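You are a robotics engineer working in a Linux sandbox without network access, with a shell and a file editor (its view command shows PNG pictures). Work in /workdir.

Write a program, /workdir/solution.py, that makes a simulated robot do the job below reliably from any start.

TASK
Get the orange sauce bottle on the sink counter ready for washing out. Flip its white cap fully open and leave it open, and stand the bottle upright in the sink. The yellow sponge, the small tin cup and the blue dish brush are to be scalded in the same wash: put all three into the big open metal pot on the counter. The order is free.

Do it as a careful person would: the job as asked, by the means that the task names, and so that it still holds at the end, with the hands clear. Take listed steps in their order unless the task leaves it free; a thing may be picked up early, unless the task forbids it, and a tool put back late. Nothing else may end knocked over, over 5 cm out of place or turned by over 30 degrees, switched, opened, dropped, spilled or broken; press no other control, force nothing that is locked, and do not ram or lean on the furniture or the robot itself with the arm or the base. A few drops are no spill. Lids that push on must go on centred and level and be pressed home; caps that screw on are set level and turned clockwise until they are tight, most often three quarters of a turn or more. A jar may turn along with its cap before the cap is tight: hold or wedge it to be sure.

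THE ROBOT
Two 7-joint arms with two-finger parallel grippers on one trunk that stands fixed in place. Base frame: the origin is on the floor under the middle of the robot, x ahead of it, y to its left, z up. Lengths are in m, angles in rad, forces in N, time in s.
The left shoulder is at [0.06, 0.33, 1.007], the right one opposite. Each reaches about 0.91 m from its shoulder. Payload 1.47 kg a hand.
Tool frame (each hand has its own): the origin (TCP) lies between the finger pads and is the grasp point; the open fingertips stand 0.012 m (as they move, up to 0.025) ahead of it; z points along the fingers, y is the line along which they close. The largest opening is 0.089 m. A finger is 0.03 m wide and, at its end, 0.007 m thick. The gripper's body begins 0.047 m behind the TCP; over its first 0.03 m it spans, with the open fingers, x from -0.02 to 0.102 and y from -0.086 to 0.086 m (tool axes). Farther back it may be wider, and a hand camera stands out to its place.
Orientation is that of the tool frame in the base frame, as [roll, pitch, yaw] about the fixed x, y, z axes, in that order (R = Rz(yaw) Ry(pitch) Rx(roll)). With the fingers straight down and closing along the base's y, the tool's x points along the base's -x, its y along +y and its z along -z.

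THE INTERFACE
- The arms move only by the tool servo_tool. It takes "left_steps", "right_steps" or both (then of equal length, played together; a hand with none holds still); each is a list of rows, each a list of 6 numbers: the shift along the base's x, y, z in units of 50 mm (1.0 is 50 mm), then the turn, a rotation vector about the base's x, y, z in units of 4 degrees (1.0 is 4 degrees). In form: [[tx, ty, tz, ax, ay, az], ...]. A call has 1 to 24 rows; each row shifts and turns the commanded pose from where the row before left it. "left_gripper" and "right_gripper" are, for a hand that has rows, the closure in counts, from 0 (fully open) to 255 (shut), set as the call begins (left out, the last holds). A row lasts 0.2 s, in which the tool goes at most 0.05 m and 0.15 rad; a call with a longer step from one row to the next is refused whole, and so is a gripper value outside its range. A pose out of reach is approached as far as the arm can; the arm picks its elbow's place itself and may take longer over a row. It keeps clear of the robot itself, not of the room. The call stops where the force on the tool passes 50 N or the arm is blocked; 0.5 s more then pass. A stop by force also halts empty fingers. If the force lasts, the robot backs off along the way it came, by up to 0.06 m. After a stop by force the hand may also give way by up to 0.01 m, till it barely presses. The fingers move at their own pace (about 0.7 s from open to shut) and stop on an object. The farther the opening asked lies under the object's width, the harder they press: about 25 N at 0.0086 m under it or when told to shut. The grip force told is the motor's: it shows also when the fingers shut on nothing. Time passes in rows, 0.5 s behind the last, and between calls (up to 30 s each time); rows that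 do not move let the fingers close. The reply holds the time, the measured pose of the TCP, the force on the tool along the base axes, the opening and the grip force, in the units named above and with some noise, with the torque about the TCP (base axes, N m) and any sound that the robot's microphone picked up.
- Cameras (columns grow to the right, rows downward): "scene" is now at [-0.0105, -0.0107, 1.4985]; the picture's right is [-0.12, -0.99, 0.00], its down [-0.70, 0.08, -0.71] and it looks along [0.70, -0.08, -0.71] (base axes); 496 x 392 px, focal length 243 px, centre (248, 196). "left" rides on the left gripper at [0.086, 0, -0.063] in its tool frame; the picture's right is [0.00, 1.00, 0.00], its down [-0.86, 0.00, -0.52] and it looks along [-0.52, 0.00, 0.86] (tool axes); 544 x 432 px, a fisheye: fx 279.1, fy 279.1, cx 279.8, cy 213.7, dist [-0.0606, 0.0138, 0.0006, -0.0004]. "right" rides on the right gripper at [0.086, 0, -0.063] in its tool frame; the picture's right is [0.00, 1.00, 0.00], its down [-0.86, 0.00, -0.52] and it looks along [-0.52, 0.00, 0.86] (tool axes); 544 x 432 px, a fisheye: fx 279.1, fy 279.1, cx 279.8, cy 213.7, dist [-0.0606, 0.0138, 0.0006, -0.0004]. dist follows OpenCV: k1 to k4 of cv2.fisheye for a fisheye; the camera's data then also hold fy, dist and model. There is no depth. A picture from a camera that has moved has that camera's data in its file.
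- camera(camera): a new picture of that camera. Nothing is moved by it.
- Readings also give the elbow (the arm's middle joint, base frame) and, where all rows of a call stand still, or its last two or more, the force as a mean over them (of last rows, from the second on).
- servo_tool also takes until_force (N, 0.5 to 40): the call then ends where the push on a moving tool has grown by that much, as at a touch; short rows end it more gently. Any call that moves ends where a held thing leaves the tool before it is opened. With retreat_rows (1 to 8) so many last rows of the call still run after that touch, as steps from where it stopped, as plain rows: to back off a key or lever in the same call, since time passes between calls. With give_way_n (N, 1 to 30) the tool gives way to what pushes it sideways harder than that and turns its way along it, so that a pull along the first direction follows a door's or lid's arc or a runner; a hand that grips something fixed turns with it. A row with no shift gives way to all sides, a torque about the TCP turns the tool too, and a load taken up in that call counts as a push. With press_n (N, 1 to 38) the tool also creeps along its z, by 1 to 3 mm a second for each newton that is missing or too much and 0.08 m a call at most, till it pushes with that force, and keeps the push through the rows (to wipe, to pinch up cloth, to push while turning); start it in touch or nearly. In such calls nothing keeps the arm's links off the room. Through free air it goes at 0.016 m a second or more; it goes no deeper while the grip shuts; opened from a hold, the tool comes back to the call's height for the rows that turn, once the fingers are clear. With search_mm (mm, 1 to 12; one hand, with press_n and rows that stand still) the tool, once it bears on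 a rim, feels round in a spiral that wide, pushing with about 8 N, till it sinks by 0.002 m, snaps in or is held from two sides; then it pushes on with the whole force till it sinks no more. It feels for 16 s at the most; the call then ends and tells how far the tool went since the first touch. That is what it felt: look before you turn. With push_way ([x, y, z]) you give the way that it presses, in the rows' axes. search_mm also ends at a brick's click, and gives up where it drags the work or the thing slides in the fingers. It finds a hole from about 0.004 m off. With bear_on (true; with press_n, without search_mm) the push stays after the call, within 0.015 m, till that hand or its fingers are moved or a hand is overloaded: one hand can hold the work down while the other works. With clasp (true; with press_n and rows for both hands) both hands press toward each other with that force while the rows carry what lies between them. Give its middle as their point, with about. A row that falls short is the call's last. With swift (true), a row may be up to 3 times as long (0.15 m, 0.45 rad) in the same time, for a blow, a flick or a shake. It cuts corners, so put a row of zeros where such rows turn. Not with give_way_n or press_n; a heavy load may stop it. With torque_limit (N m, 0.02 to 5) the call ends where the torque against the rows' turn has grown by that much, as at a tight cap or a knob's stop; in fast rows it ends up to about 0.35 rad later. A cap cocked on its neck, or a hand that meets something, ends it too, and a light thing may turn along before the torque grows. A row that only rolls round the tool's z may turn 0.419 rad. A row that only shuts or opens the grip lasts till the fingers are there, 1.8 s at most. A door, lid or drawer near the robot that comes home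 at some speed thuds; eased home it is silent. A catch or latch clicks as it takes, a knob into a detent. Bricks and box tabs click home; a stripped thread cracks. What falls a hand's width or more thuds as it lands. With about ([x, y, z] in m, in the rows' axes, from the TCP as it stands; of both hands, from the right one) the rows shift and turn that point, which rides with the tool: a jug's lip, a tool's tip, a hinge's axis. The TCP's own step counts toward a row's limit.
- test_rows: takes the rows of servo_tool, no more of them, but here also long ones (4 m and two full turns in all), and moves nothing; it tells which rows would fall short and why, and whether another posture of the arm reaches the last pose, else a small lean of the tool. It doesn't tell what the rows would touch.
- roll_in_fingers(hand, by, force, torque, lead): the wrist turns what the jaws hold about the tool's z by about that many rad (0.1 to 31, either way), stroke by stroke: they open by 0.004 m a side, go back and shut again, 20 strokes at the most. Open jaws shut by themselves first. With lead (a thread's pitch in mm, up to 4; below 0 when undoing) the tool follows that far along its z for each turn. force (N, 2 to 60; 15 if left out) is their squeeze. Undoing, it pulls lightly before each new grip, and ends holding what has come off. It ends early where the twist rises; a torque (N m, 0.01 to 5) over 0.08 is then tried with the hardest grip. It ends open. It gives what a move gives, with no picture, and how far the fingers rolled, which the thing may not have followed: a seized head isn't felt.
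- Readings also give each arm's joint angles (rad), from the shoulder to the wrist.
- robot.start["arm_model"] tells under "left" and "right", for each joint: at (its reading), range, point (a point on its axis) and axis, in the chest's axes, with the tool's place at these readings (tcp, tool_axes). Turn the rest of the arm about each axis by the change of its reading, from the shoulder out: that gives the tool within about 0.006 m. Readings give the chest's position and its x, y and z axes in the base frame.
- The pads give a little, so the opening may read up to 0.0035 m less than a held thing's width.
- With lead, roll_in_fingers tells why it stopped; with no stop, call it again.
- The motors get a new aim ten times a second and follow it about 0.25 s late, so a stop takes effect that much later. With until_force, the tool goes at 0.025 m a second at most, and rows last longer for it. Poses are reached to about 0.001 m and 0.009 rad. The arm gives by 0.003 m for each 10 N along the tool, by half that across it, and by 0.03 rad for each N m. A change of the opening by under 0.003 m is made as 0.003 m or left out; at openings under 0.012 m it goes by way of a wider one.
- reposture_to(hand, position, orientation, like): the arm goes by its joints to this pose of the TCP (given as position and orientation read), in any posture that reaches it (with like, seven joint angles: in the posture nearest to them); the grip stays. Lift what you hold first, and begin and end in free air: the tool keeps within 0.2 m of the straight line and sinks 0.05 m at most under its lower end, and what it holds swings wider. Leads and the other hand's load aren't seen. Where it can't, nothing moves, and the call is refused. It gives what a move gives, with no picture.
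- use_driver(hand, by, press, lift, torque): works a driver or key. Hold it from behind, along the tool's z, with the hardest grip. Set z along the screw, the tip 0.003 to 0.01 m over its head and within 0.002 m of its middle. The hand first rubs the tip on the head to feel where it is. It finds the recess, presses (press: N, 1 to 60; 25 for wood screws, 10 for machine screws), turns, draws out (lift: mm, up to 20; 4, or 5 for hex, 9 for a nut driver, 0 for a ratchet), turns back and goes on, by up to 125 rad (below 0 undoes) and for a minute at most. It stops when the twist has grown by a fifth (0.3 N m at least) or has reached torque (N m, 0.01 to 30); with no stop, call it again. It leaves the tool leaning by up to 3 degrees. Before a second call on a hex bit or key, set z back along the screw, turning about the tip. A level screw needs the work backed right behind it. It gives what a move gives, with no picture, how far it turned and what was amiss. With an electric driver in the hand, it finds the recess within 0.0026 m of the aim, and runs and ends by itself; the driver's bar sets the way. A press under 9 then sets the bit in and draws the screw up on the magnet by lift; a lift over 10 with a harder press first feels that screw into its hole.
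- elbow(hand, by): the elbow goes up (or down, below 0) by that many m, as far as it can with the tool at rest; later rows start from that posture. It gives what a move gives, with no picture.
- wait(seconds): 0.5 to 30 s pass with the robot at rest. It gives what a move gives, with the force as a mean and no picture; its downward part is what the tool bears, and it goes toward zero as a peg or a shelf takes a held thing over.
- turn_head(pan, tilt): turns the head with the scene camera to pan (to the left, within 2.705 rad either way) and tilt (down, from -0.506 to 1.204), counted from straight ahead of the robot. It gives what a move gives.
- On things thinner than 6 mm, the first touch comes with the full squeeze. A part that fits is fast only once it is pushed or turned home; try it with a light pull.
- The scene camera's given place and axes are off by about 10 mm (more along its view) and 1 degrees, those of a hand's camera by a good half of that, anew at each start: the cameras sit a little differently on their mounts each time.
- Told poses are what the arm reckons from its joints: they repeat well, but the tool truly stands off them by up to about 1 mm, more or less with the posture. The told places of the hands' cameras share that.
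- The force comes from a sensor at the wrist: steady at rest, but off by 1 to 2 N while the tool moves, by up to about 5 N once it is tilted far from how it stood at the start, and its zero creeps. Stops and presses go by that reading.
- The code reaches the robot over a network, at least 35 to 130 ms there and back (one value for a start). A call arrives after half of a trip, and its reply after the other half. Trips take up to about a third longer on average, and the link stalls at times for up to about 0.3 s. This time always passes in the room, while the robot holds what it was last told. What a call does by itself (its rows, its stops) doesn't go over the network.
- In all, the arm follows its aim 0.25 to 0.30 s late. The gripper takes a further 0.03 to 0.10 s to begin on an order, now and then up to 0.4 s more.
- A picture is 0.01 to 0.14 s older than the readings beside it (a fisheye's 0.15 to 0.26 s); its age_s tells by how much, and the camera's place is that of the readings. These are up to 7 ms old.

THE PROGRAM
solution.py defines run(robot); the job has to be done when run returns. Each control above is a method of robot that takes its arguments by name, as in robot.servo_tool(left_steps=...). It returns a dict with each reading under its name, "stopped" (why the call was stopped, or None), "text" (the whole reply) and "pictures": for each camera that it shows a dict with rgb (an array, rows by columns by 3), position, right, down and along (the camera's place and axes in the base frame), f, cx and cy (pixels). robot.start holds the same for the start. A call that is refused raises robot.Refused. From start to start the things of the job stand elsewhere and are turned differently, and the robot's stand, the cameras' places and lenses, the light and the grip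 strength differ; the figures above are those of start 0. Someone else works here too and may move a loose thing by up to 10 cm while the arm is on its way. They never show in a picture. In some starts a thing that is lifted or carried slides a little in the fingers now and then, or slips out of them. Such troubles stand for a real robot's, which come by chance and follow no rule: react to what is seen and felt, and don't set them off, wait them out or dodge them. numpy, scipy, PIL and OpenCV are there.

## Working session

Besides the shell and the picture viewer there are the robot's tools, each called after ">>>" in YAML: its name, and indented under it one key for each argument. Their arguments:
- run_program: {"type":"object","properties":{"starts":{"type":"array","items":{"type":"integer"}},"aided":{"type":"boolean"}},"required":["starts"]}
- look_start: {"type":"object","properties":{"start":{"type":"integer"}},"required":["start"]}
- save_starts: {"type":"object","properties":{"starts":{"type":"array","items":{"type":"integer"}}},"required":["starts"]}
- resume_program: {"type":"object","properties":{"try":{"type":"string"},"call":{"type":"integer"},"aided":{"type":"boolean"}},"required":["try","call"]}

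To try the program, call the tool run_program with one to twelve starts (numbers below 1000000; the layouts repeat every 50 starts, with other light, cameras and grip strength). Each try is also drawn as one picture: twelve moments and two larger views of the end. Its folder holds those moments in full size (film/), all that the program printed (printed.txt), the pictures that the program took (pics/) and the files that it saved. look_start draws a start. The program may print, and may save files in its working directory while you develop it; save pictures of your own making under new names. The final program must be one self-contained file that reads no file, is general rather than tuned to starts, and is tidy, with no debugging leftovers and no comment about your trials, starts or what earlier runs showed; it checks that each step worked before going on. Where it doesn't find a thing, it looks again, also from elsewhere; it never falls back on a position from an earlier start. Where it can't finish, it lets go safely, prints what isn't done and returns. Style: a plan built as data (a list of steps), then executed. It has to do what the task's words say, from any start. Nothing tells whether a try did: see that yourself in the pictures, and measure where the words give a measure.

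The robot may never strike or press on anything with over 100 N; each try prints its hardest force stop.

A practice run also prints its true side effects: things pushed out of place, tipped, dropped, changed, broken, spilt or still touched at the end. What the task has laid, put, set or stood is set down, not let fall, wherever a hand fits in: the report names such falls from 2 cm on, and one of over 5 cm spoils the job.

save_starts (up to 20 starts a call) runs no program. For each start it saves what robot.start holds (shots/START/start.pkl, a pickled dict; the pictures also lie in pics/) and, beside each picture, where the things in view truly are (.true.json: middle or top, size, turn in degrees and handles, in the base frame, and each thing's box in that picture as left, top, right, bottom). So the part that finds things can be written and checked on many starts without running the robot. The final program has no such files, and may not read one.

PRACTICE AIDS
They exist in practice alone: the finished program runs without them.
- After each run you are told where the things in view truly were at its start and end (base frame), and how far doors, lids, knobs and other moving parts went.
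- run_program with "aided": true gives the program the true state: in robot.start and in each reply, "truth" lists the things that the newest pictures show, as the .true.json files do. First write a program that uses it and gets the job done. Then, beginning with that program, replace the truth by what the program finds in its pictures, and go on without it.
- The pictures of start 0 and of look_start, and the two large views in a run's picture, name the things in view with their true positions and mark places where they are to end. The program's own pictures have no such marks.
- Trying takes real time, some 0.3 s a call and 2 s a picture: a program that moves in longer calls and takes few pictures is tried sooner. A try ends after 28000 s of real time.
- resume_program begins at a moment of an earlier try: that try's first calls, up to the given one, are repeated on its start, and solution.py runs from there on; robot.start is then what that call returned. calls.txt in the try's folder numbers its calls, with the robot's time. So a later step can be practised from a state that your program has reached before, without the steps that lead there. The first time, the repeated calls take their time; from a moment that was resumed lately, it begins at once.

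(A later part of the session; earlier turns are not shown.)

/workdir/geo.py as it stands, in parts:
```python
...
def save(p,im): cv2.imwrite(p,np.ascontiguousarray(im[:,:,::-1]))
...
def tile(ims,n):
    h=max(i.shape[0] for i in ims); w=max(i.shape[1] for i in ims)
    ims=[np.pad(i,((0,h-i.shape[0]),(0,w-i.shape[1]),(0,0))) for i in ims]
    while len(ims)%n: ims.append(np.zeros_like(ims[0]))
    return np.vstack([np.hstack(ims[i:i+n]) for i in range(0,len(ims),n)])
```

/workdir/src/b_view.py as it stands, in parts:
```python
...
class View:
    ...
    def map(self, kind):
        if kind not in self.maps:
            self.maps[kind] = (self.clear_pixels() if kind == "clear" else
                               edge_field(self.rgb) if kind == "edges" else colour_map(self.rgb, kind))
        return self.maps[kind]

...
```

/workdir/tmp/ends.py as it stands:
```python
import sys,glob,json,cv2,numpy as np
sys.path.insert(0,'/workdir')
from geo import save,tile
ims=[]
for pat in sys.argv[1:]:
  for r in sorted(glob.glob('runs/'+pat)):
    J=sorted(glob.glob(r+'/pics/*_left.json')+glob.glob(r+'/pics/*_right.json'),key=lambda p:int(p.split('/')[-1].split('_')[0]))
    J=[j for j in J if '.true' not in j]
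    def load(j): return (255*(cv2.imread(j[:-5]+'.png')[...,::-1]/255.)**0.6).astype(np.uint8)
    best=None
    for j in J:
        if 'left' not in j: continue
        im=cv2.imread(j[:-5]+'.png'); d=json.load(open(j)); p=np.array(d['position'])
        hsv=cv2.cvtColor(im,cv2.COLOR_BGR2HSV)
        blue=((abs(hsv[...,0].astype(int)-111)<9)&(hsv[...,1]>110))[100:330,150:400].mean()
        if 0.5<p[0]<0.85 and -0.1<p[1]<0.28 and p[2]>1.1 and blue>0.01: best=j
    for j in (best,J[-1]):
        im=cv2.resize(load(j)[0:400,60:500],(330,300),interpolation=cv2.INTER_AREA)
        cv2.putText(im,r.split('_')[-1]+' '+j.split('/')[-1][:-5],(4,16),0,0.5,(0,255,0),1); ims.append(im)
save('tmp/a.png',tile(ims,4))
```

```bash
cd /workdir && python3 tmp/ends.py '027*'; for s in 26 29 30; do echo == $s; cat runs/027_start$s/printed.txt; grep -n -i "stop\|thud\|sound\|left the" runs/027_start$s/calls.txt | head -30; done; sed -n 100,135p runs/027_start26/calls.txt
```

```text
== 26
Trouble in the step 'put the brush into the pot': the left arm didn't get there: stopped in row 8 (left hand): the held thing left the tool; the commanded pose is now the measured one
== 29
Trouble in the step 'put the brush into the pot': the left arm didn't get there: stopped in row 6 (left hand): the held thing left the tool; the commanded pose is now the measured one
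Trouble in the step 'stand the bottle in the sink': the bottle has slipped
== 30
Trouble in the step 'put the brush into the pot': the brush isn't where it was
Trouble in the step 'stand the bottle in the sink': the bottle has touched something
100 210.9 s servo_tool
101 215.4 s servo_tool
102 217.5 s servo_tool
103 218.6 s servo_tool
104 222.3 s servo_tool
105 223.5 s wait
106 223.6 s camera
107 227.6 s servo_tool
108 230.2 s servo_tool
109 231.3 s wait
110 231.5 s camera
111 233.3 s servo_tool
112 234.4 s wait
113 234.5 s camera
114 235.8 s wait
115 236.7 s servo_tool
116 239.8 s servo_tool
117 241.0 s servo_tool
118 242.5 s servo_tool
119 244.6 s servo_tool
120 245.8 s servo_tool
121 247.5 s servo_tool
122 248.8 s servo_tool
123 249.6 s servo_tool
124 254.2 s servo_tool
125 256.2 s reposture_to
126 257.1 s servo_tool
127 258.2 s wait
128 258.3 s camera
129 260.8 s servo_tool
130 261.9 s wait
131 262.0 s camera
132 265.7 s servo_tool
133 266.8 s wait
134 266.9 s camera
135 272.4 s servo_toolTraceback (most recent call last):
  File "/workdir/tmp/ends.py", line 18, in <module>
    im=cv2.resize(load(j)[0:400,60:500],(330,300),interpolation=cv2.INTER_AREA)
                  ~~~~^^^
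  File "/workdir/tmp/ends.py", line 9, in load
    def load(j): return (255*(cv2.imread(j[:-5]+'.png')[...,::-1]/255.)**0.6).astype(np.uint8)
                                         ~^^^^^
TypeError: 'NoneType' object is not subscriptable
```

View /workdir/tmp/a.png

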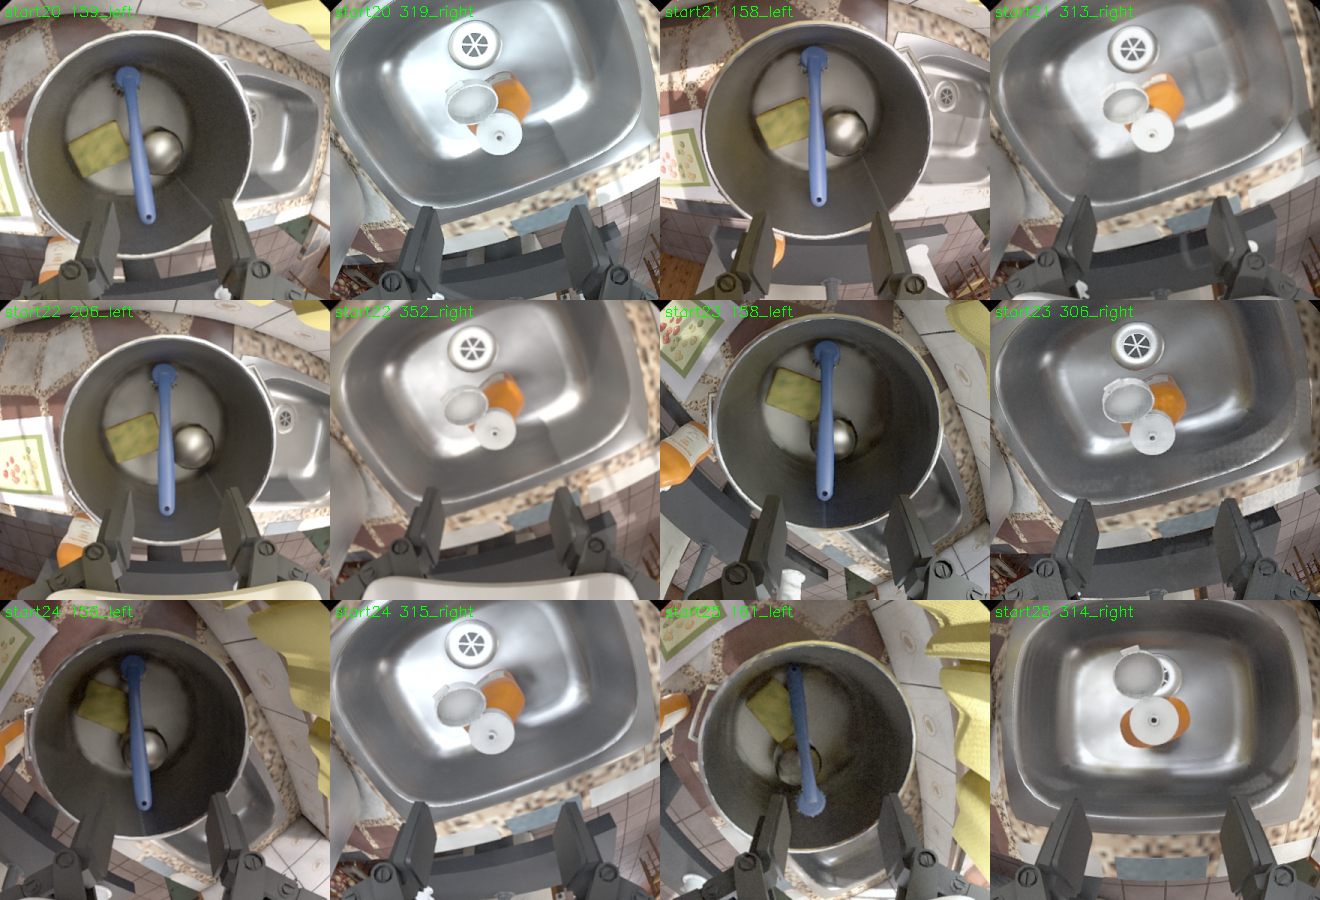

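```bash
cd /workdir && rm tmp/a.png; for s in 26 27 28 29 30 31; do echo $s $(ls runs/027_start$s/pics/*.png | wc -l) $(ls runs/027_start$s/pics | tail -2); done
python3 - <<'E'
p='tmp/ends.py'; s=open(p).read()
s=s.replace("    for j in (best,J[-1]):\n","    for j in (best,J[-1]):\n        if j is None: print('no pot view',r); ims.append(np.zeros((300,330,3),np.uint8)); continue\n")
open(p,'w').write(s)
E
python3 tmp/ends.py '027*'
```

```text
26 53 366_right.json 366_right.png
27 42 310_right.json 310_right.png
28 56 377_right.json 377_right.png
29 64 422_right.json 422_right.png
30 64 418_right.json 418_right.png
31 42 307_right.json 307_right.png
no pot view runs/027_start26
```

View /workdir/tmp/a.png

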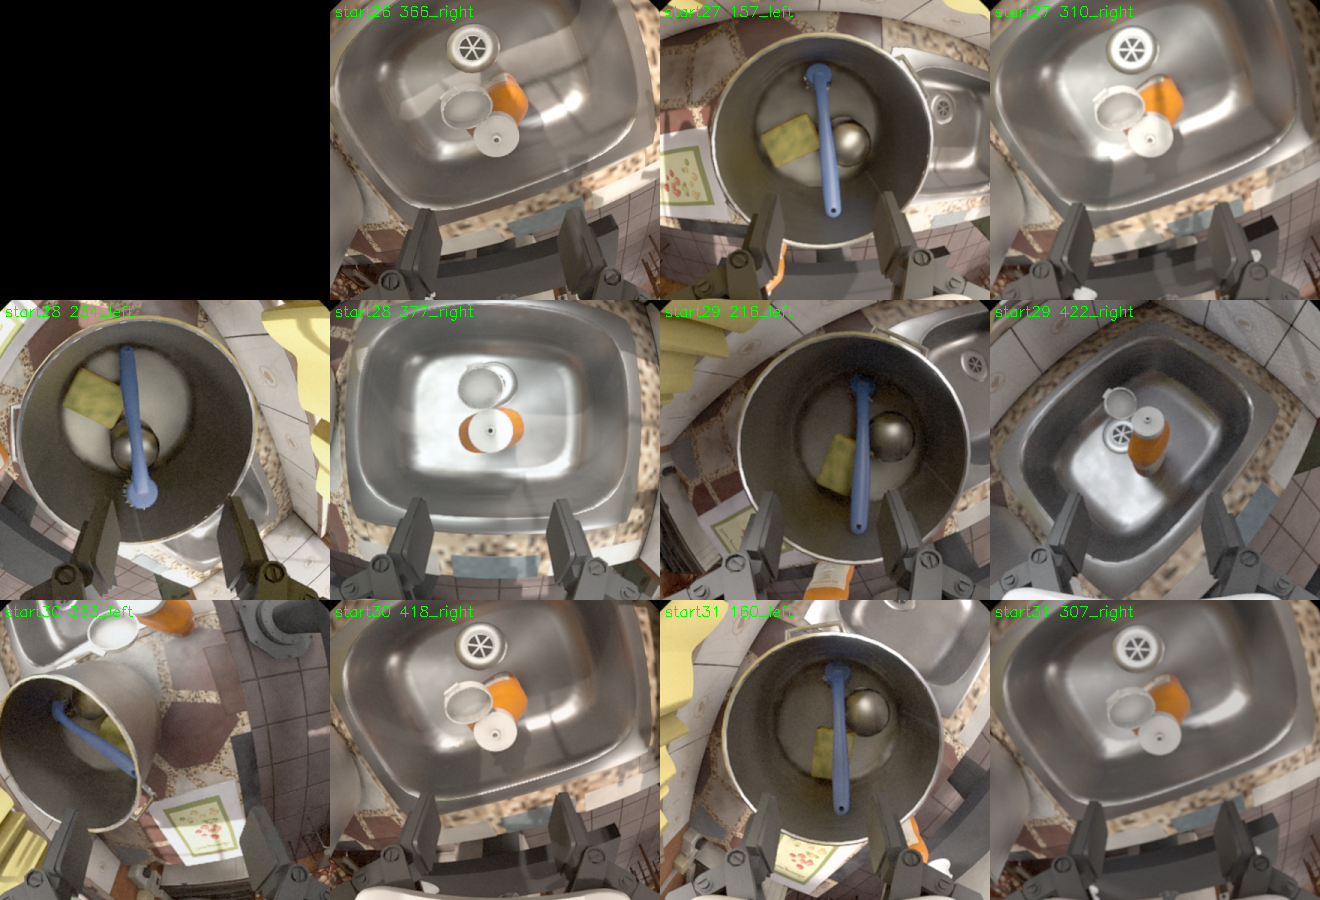

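```bash
cd /workdir && cat > tmp/sh2.py <<'E'
import sys,glob,cv2,numpy as np
sys.path.insert(0,'/workdir')
from geo import save,tile
ims=[]
for a in sys.argv[1:]:
    r,rng=a.split(':'); lo,hi=map(int,rng.split('-'))
    for p in sorted(glob.glob(f'runs/{r}/pics/*.png')):
        n=int(p.split('/')[-1].split('_')[0])
        if lo<=n<=hi:
            im=(255*(cv2.imread(p)[...,::-1]/255.)**0.65).astype(np.uint8)
            im=cv2.resize(im,(320,254),interpolation=cv2.INTER_AREA); cv2.putText(im,r[4:]+' '+p.split('/')[-1][:-4],(4,16),0,0.5,(0,255,0),1); ims.append(im)
print(len(ims)); save('tmp/a.png',tile(ims,4))
E
for s in 26 29 30; do echo $s; ls runs/027_start$s/pics/*.png | xargs -n1 basename | tr '\n' ' '; echo; done; python3 tmp/sh2.py 027_start26:130-220
```

```text
26
000_left.png 000_right.png 000_scene.png 009_left.png 012_left.png 016_left.png 021_left.png 025_left.png 031_right.png 035_right.png 039_right.png 043_right.png 051_right.png 055_right.png 065_right.png 079_left.png 082_left.png 093_left.png 103_left.png 108_left.png 111_left.png 121_left.png 131_left.png 136_left.png 139_left.png 156_left.png 159_left.png 162_left.png 167_left.png 170_left.png 176_right.png 179_right.png 182_right.png 186_right.png 193_left.png 196_left.png 206_left.png 215_left.png 218_left.png 221_left.png 225_left.png 229_left.png 232_left.png 257_left.png 260_left.png 325_right.png 328_right.png 331_right.png 335_right.png 338_right.png 360_right.png 363_right.png 366_right.png 
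29
000_left.png 000_right.png 000_scene.png 008_left.png 012_left.png 015_left.png 020_left.png 024_left.png 030_right.png 034_right.png 038_right.png 042_right.png 051_right.png 054_right.png 065_right.png 079_left.png 082_left.png 093_left.png 104_left.png 109_left.png 113_left.png 123_left.png 132_left.png 137_left.png 140_left.png 157_left.png 160_left.png 163_left.png 168_left.png 171_left.png 177_right.png 180_right.png 183_right.png 187_right.png 194_left.png 197_left.png 207_left.png 216_left.png 219_left.png 222_left.png 225_left.png 230_left.png 233_left.png 258_left.png 261_left.png 326_right.png 329_right.png 332_right.png 336_right.png 339_right.png 357_left.png 360_left.png 363_left.png 368_left.png 371_left.png 376_right.png 379_right.png 382_right.png 385_right.png 392_right.png 395_right.png 416_right.png 419_right.png 422_right.png 
30
000_left.png 000_right.png 000_scene.png 008_left.png 012_left.png 015_left.png 020_left.png 024_left.png 030_right.png 034_right.png 038_right.png 042_right.png 050_right.png 054_right.png 064_right.png 077_left.png 081_left.png 092_left.png 102_left.png 107_left.png 110_left.png 120_left.png 130_left.png 134_left.png 138_left.png 145_left.png 149_left.png 152_left.png 157_left.png 160_left.png 165_right.png 169_right.png 172_right.png 175_right.png 183_left.png 186_left.png 196_left.png 205_left.png 208_left.png 211_left.png 215_left.png 219_left.png 222_left.png 247_left.png 250_left.png 319_right.png 322_right.png 325_right.png 329_right.png 333_right.png 352_left.png 356_left.png 359_left.png 363_left.png 366_left.png 371_right.png 375_right.png 378_right.png 381_right.png 387_right.png 390_right.png 412_right.png 415_right.png 418_right.png 
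17
```

View /workdir/tmp/a.png

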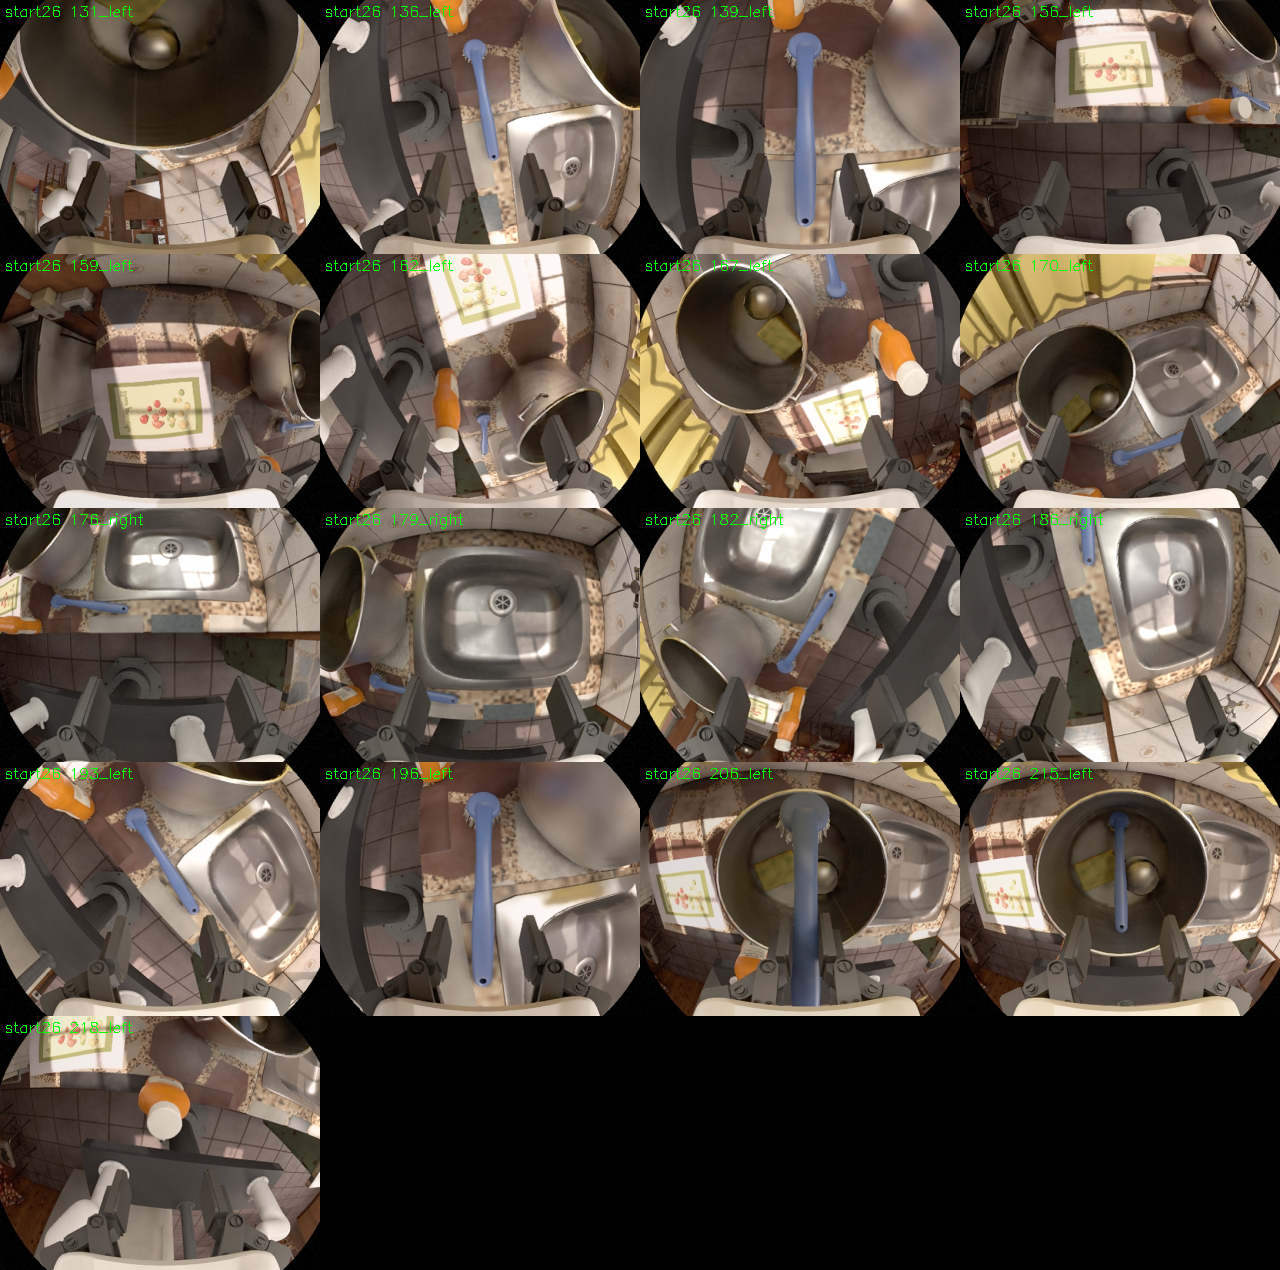

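```bash
cd /workdir && python3 tmp/sh2.py 027_start30:329-333 027_start30:363-366 027_start30:371-390 027_start29:336-339 027_start29:371-376 027_start29:392-395; sed -n '/^28[0-9]\|^29[0-9]\|^30[0-9]\|^31[0-5]/p' runs/027_start30/calls.txt | tr '\n' ';'; ls runs/027_start30/film
```

```text
16
280 506.1 s camera;281 508.3 s servo_tool;282 509.3 s wait;283 509.3 s camera;284 512.5 s servo_tool;285 513.6 s wait;286 513.6 s camera;287 515.0 s servo_tool;288 519.8 s servo_tool;289 520.9 s wait;290 520.9 s camera;291 522.4 s servo_tool;292 523.4 s wait;293 523.4 s camera;294 524.7 s wait;295 525.5 s servo_tool;296 528.4 s servo_tool;297 529.6 s servo_tool;298 530.8 s servo_tool;299 531.9 s wait;300 533.1 s wait;301 534.8 s servo_tool;302 535.9 s wait;303 537.0 s wait;304 538.2 s servo_tool;305 539.8 s servo_tool;306 540.6 s servo_tool;307 541.7 s servo_tool;308 545.3 s servo_tool;309 546.5 s reposture_to;310 547.2 s servo_tool;311 548.3 s wait;312 548.3 s camera;313 551.5 s servo_tool;314 552.5 s wait;315 552.6 s camera;00_0s.png
01_31s.png
02_53s.png
03_102s.png
04_133s.png
05_170s.png
06_229s.png
07_287s.png
08_356s.png
09_444s.png
10_551s.png
11_662s.png
```

View /workdir/tmp/a.png

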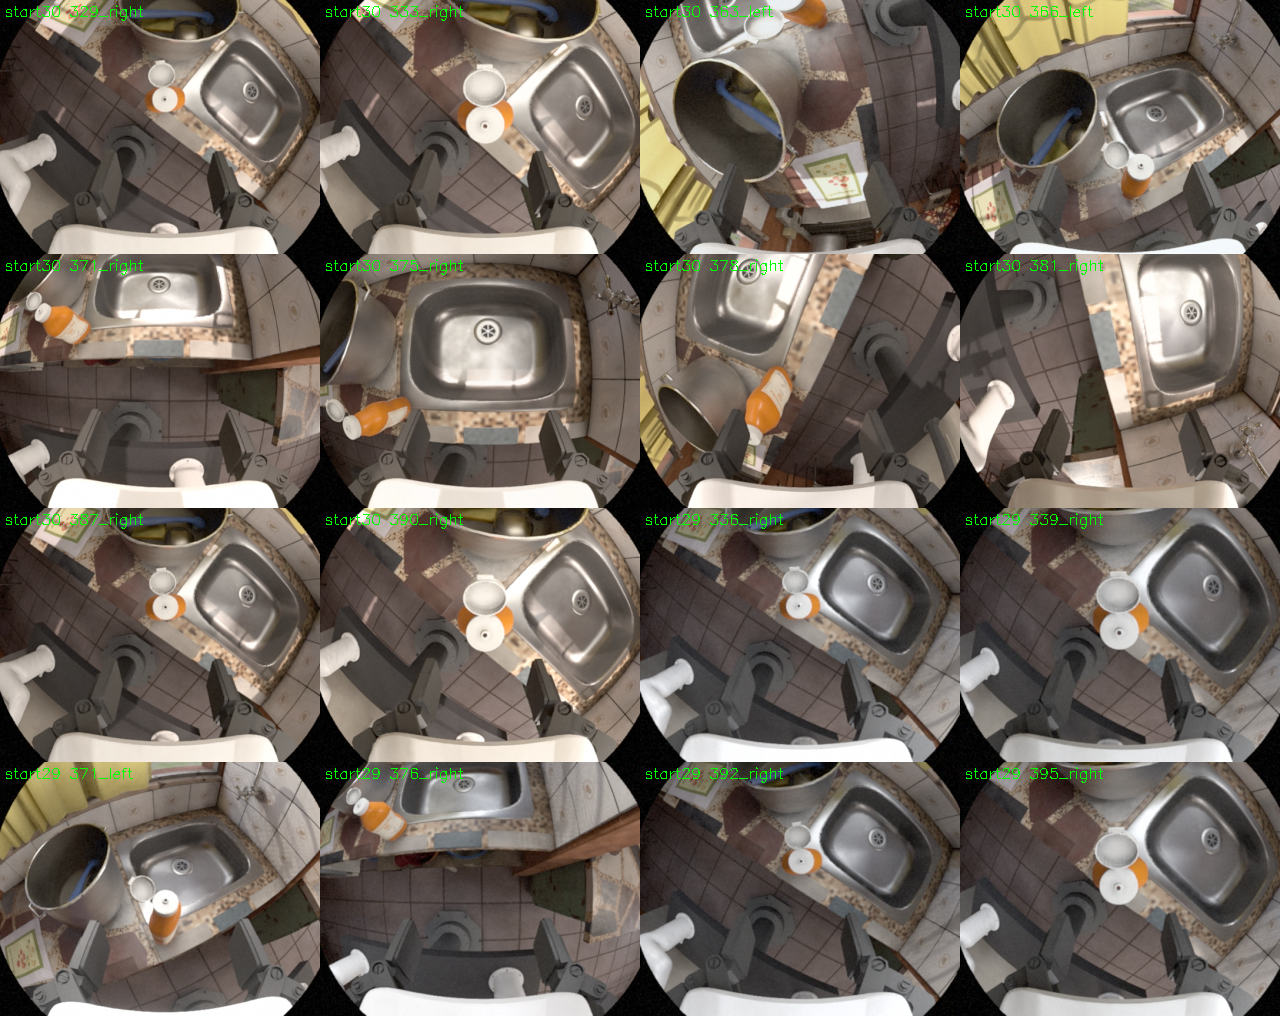

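>>> run_program:
  starts: [32,33,34,35,36,37,38,39,40,41,42]
  aided: false

```text
start 32: the program ran to its end; ended at 566 s after 307 calls; force stops 0; side effects: none; picture: runs/028_start32/film.png
truly, at the start (base frame, m): 
truly, at the end (base frame, m): 
Trouble in the step 'stand the bottle in the sink': the bottle has slipped

start 33: the program ran to its end; ended at 499 s after 273 calls; force stops 0; side effects: none; picture: runs/028_start33/film.png
truly, at the start (base frame, m): 
truly, at the end (base frame, m): burger sauce bottle flip lid middle [0.672, -0.27, 0.908], turned to 150.0 degrees (shut 0.0, open 150.0); burger sauce bottle middle [0.633, -0.275, 0.802], turned -82.0 degrees; stock pot middle [0.677, 0.085, 0.92], turned -50.0 degrees; dish brush middle [0.686, 0.081, 0.903], turned 65.0 degrees; printed tea towel middle [0.564, 0.45, 0.831], its own corners [[0.464, 0.292, 0.831], [0.472, 0.293, 0.833], [0.447, 0.59, 0.833], [0.447, 0.589, 0.831]], 52% lying open; tap spout middle [0.7, -0.488, 1.177], turned to 0.0 degrees (shut -45.0, open 45.0); kitchen tap middle [0.7, -0.462, 1.04], turned to -0.0 degrees (shut 0.0, open 180.0)
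truly, parts that move: burger sauce bottle flip lid turns from 0 (shut) to 150 (open) degrees: -0 at the start, -0 to 150 on the way, 150 at the end; tap spout turns from -45 (shut) to 45 (open) degrees: 0 at the start, 0 to 0 on the way, 0 at the end; kitchen tap turns from 0 (shut) to 180 (open) degrees: -0 at the start, -0 to -0 on the way, -0 at the end

start 34: the program ran to its end; ended at 530 s after 279 calls; force stops 0; side effects: none; picture: runs/028_start34/film.png
truly, at the start (base frame, m): 
truly, at the end (base frame, m): burger sauce bottle flip lid middle [0.722, -0.32, 0.907], turned to 150.0 degrees (shut 0.0, open 150.0); burger sauce bottle middle [0.682, -0.327, 0.802], turned -80.0 degrees; stock pot middle [0.727, 0.035, 0.92], turned -50.0 degrees; dish brush middle [0.728, 0.032, 0.901], turned 8.0 degrees; printed tea towel middle [0.614, 0.4, 0.831], its own corners [[0.514, 0.242, 0.831], [0.522, 0.243, 0.833], [0.497, 0.54, 0.833], [0.497, 0.539, 0.831]], 52% lying open
truly, parts that move: burger sauce bottle flip lid turns from 0 (shut) to 150 (open) degrees: -0 at the start, -0 to 150 on the way, 150 at the end; kitchen tap turns from 0 (shut) to 180 (open) degrees: -0 at the start, -0 to -0 on the way, -0 at the end; tap spout turns from -45 (shut) to 45 (open) degrees: 0 at the start, 0 to 0 on the way, 0 at the end

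start 35: the program ran to its end; ended at 530 s after 272 calls; force stops 0; side effects: none; picture: runs/028_start35/film.png
truly, at the start (base frame, m): 
truly, at the end (base frame, m): burger sauce bottle flip lid middle [0.72, -0.211, 0.908], turned to 150.0 degrees (shut 0.0, open 150.0); burger sauce bottle middle [0.682, -0.223, 0.802], turned -72.0 degrees; stock pot middle [0.727, 0.135, 0.92], turned -50.0 degrees; dish brush middle [0.729, 0.137, 0.904], turned 16.0 degrees; printed tea towel middle [0.614, 0.5, 0.831], its own corners [[0.514, 0.342, 0.831], [0.522, 0.343, 0.833], [0.497, 0.64, 0.833], [0.497, 0.639, 0.831]], 52% lying open; tap spout middle [0.75, -0.438, 1.177], turned to 0.0 degrees (shut -45.0, open 45.0); kitchen tap middle [0.75, -0.412, 1.04], turned to -0.0 degrees (shut 0.0, open 180.0)
truly, parts that move: burger sauce bottle flip lid turns from 0 (shut) to 150 (open) degrees: -0 at the start, -0 to 150 on the way, 150 at the end; tap spout turns from -45 (shut) to 45 (open) degrees: 0 at the start, 0 to 0 on the way, 0 at the end; kitchen tap turns from 0 (shut) to 180 (open) degrees: -0 at the start, -0 to -0 on the way, -0 at the end

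start 36: the program ran to its end; ended at 503 s after 271 calls; force stops 0; side effects: none; picture: runs/028_start36/film.png
truly, at the start (base frame, m): 
truly, at the end (base frame, m): burger sauce bottle flip lid middle [0.671, -0.265, 0.908], turned to 150.0 degrees (shut 0.0, open 150.0); burger sauce bottle middle [0.633, -0.274, 0.802], turned -77.0 degrees; stock pot middle [0.677, 0.085, 0.92], turned -50.0 degrees; dish brush middle [0.676, 0.08, 0.902], turned -23.0 degrees; printed tea towel middle [0.564, 0.45, 0.831], its own corners [[0.464, 0.292, 0.831], [0.472, 0.293, 0.833], [0.447, 0.59, 0.833], [0.447, 0.589, 0.831]], 52% lying open; tap spout middle [0.7, -0.488, 1.177], turned to 0.0 degrees (shut -45.0, open 45.0); kitchen tap middle [0.7, -0.462, 1.04], turned to -0.0 degrees (shut 0.0, open 180.0)
truly, parts that move: burger sauce bottle flip lid turns from 0 (shut) to 150 (open) degrees: -0 at the start, -0 to 150 on the way, 150 at the end; tap spout turns from -45 (shut) to 45 (open) degrees: 0 at the start, 0 to 0 on the way, 0 at the end; kitchen tap turns from 0 (shut) to 180 (open) degrees: -0 at the start, -0 to -0 on the way, -0 at the end

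start 37: the program ran to its end; ended at 497 s after 271 calls; force stops 0; side effects: none; picture: runs/028_start37/film.png
truly, at the start (base frame, m): 
truly, at the end (base frame, m): burger sauce bottle flip lid middle [0.72, -0.267, 0.908], turned to 150.0 degrees (shut 0.0, open 150.0); burger sauce bottle middle [0.681, -0.275, 0.802], turned -78.0 degrees; stock pot middle [0.727, 0.085, 0.92], turned -50.0 degrees; printed tea towel middle [0.614, 0.45, 0.831], its own corners [[0.514, 0.292, 0.831], [0.522, 0.293, 0.833], [0.497, 0.59, 0.833], [0.497, 0.589, 0.831]], 52% lying open; tap spout middle [0.75, -0.488, 1.177], turned to 0.0 degrees (shut -45.0, open 45.0)
truly, parts that move: burger sauce bottle flip lid turns from 0 (shut) to 150 (open) degrees: -0 at the start, -0 to 150 on the way, 150 at the end; tap spout turns from -45 (shut) to 45 (open) degrees: 0 at the start, 0 to 0 on the way, 0 at the end; kitchen tap turns from 0 (shut) to 180 (open) degrees: -0 at the start, -0 to -0 on the way, -0 at the end
  c /= stddev[:, None]
  c /= stddev[None, :]

start 38: the program ran to its end; ended at 505 s after 269 calls; force stops 0; side effects: none; picture: runs/028_start38/film.png
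truly, at the start (base frame, m): 
truly, at the end (base frame, m): burger sauce bottle flip lid middle [0.723, -0.265, 0.908], turned to 150.0 degrees (shut 0.0, open 150.0); burger sauce bottle middle [0.685, -0.274, 0.802], turned -77.0 degrees; stock pot middle [0.727, 0.085, 0.92], turned -50.0 degrees; dish brush middle [0.729, 0.087, 0.903], turned 6.0 degrees; printed tea towel middle [0.614, 0.45, 0.831], its own corners [[0.514, 0.292, 0.831], [0.522, 0.293, 0.833], [0.497, 0.59, 0.833], [0.497, 0.589, 0.831]], 52% lying open; tap spout middle [0.75, -0.488, 1.177], turned to 0.0 degrees (shut -45.0, open 45.0)
truly, parts that move: burger sauce bottle flip lid turns from 0 (shut) to 150 (open) degrees: -0 at the start, -0 to 150 on the way, 150 at the end; tap spout turns from -45 (shut) to 45 (open) degrees: 0 at the start, 0 to 0 on the way, 0 at the end; kitchen tap turns from 0 (shut) to 180 (open) degrees: -0 at the start, -0 to -0 on the way, -0 at the end

start 39: the program ran to its end; ended at 509 s after 274 calls; force stops 0; side effects: none; picture: runs/028_start39/film.png
truly, at the start (base frame, m): 
truly, at the end (base frame, m): burger sauce bottle flip lid middle [0.672, -0.213, 0.908], turned to 150.0 degrees (shut 0.0, open 150.0); burger sauce bottle middle [0.635, -0.226, 0.802], turned -71.0 degrees; stock pot middle [0.677, 0.135, 0.92], turned -50.0 degrees; dish brush middle [0.676, 0.138, 0.906], turned 56.0 degrees; tap spout middle [0.7, -0.438, 1.177], turned to 0.0 degrees (shut -45.0, open 45.0); printed tea towel middle [0.564, 0.5, 0.831], its own corners [[0.464, 0.342, 0.831], [0.472, 0.343, 0.833], [0.447, 0.64, 0.833], [0.447, 0.639, 0.831]], 52% lying open; kitchen tap middle [0.7, -0.412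, 1.04], turned to -0.0 degrees (shut 0.0, open 180.0)
truly, parts that move: burger sauce bottle flip lid turns from 0 (shut) to 150 (open) degrees: -0 at the start, -0 to 150 on the way, 150 at the end; tap spout turns from -45 (shut) to 45 (open) degrees: 0 at the start, 0 to 0 on the way, 0 at the end; kitchen tap turns from 0 (shut) to 180 (open) degrees: -0 at the start, -0 to -0 on the way, -0 at the end

start 40: the program ran to its end; ended at 519 s after 275 calls; force stops 0; side effects: none; picture: runs/028_start40/film.png
truly, at the start (base frame, m): 
truly, at the end (base frame, m): burger sauce bottle flip lid middle [0.675, -0.318, 0.908], turned to 150.0 degrees (shut 0.0, open 150.0); burger sauce bottle middle [0.636, -0.326, 0.802], turned -78.0 degrees; stock pot middle [0.677, 0.035, 0.92], turned -50.0 degrees; dish brush middle [0.68, 0.035, 0.899], turned -50.0 degrees; printed tea towel middle [0.564, 0.4, 0.831], its own corners [[0.464, 0.242, 0.831], [0.472, 0.243, 0.833], [0.447, 0.54, 0.833], [0.447, 0.539, 0.831]], 52% lying open; tap spout middle [0.7, -0.538, 1.177], turned to 0.0 degrees (shut -45.0, open 45.0); kitchen tap middle [0.7, -0.512, 1.04], turned to -0.0 degrees (shut 0.0, open 180.0)
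truly, parts that move: burger sauce bottle flip lid turns from 0 (shut) to 150 (open) degrees: -0 at the start, -0 to 150 on the way, 150 at the end; tap spout turns from -45 (shut) to 45 (open) degrees: 0 at the start, 0 to 0 on the way, 0 at the end; kitchen tap turns from 0 (shut) to 180 (open) degrees: -0 at the start, -0 to -0 on the way, -0 at the end

start 41: the program ran to its end; ended at 513 s after 272 calls; force stops 0; side effects: none; picture: runs/028_start41/film.png
truly, at the start (base frame, m): 
truly, at the end (base frame, m): burger sauce bottle flip lid middle [0.67, -0.26, 0.907], turned to 150.0 degrees (shut 0.0, open 150.0); burger sauce bottle middle [0.633, -0.273, 0.802], turned -71.0 degrees; stock pot middle [0.677, 0.085, 0.92], turned -50.0 degrees; dish brush middle [0.675, 0.082, 0.901], turned -53.0 degrees; printed tea towel middle [0.564, 0.45, 0.831], its own corners [[0.464, 0.292, 0.831], [0.472, 0.293, 0.833], [0.447, 0.59, 0.833], [0.447, 0.589, 0.831]], 52% lying open; tap spout middle [0.7, -0.488, 1.177], turned to 0.0 degrees (shut -45.0, open 45.0); kitchen tap middle [0.7, -0.462, 1.04], turned to -0.0 degrees (shut 0.0, open 180.0)
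truly, parts that move: burger sauce bottle flip lid turns from 0 (shut) to 150 (open) degrees: -0 at the start, -0 to 150 on the way, 150 at the end; tap spout turns from -45 (shut) to 45 (open) degrees: 0 at the start, 0 to 0 on the way, 0 at the end; kitchen tap turns from 0 (shut) to 180 (open) degrees: -0 at the start, -0 to -0 on the way, -0 at the end

start 42: the program ran to its end; ended at 523 s after 280 calls; force stops 0; side effects: none; picture: runs/028_start42/film.png
truly, at the start (base frame, m): 
truly, at the end (base frame, m): burger sauce bottle flip lid middle [0.772, -0.165, 0.908], turned to 150.0 degrees (shut 0.0, open 150.0); burger sauce bottle middle [0.733, -0.175, 0.802], turned -75.0 degrees; stock pot middle [0.777, 0.185, 0.92], turned -50.0 degrees
truly, parts that move: burger sauce bottle flip lid turns from 0 (shut) to 150 (open) degrees: -0 at the start, -0 to 150 on the way, 150 at the end; kitchen tap turns from 0 (shut) to 180 (open) degrees: -0 at the start, -0 to -0 on the way, -0 at the end; tap spout turns from -45 (shut) to 45 (open) degrees: 0 at the start, 0 to 0 on the way, 0 at the end
```

```bash
cd /workdir; md5sum solution.py; cat runs/028_start32/printed.txt; tail -5 runs/028_start32/calls.txt; ls runs/028_start32/pics/*.png | xargs -n1 basename | tr '\n' ' '; rm -f tmp/a.png; sed -i 's/blue>0.01/blue>0.004/' tmp/ends.py; python3 tmp/ends.py '028_start3[2-7]'; cp tmp/a.png tmp/b.png; python3 tmp/ends.py '028_start3[89]' '028_start4*'
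```

```text
3c21bc5a223633b26dbb2daf9b164c1c  solution.py
Trouble in the step 'stand the bottle in the sink': the bottle has slipped
303 558.9 s servo_tool
304 560.0 s wait
305 560.1 s camera
306 564.7 s servo_tool
307 565.9 s reposture_to
000_left.png 000_right.png 000_scene.png 009_left.png 012_left.png 016_left.png 021_left.png 025_left.png 031_right.png 035_right.png 039_right.png 043_right.png 052_right.png 055_right.png 065_right.png 079_left.png 083_left.png 094_left.png 105_left.png 108_left.png 111_left.png 116_left.png 119_left.png 130_left.png 140_left.png 143_left.png 146_left.png 150_left.png 154_left.png 157_left.png 182_left.png 186_left.png 247_right.png 250_right.png 253_right.png 258_right.png 261_right.png 279_left.png 282_left.png 285_left.png 289_left.png 293_left.png 298_right.png 301_right.png 304_right.png 307_right.png 314_right.png 317_right.png 340_right.png 344_right.png 347_right.png 
```

View /workdir/runs/028_start32/film.png

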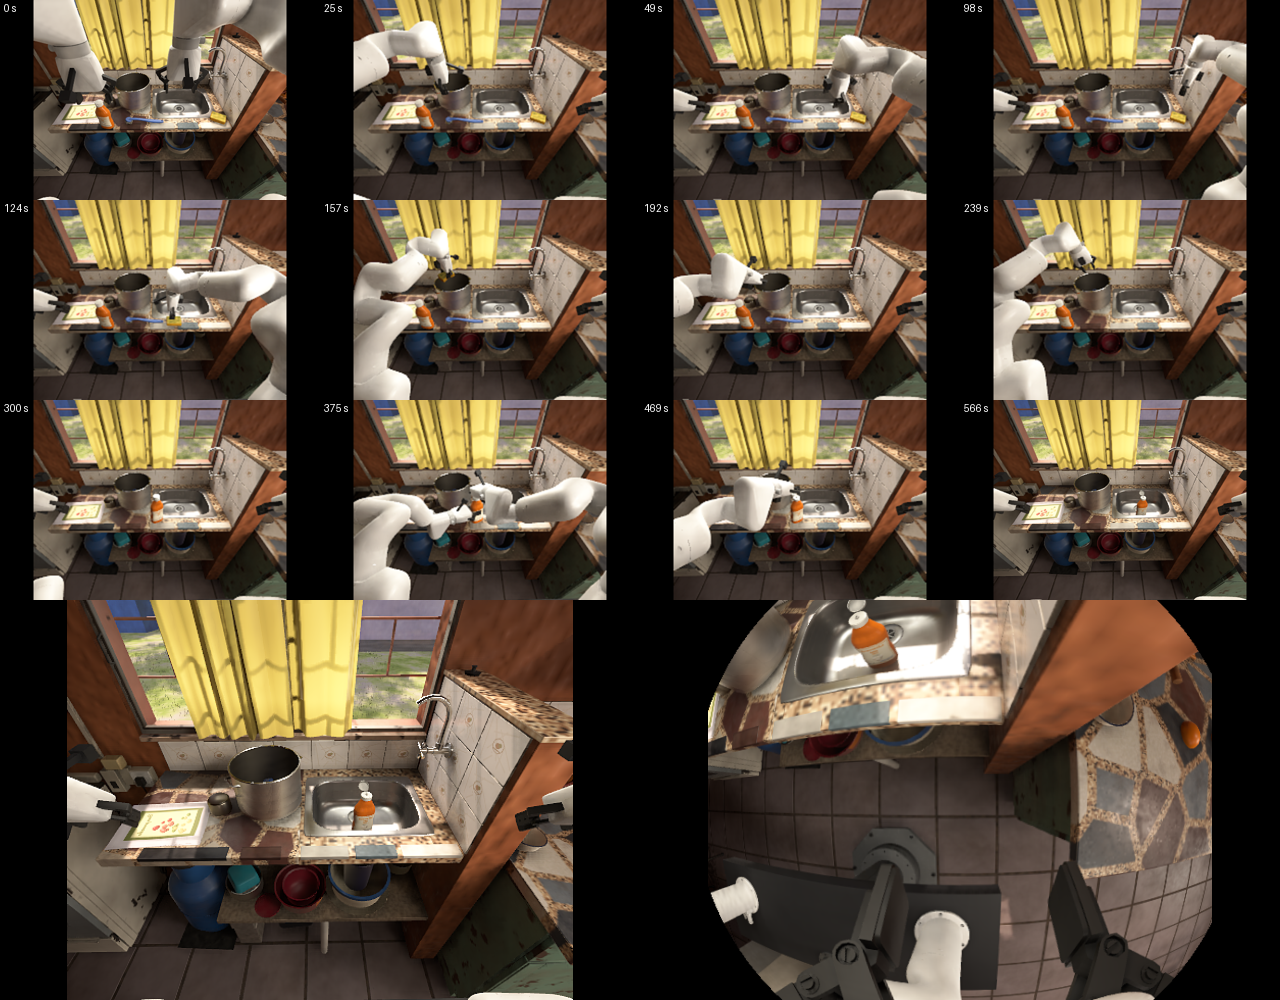

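```bash
cd /workdir && cp tmp/a.png tmp/c.png && python3 tmp/sh2.py 028_start32:9-43 028_start32:105-111
```

```text
12
```

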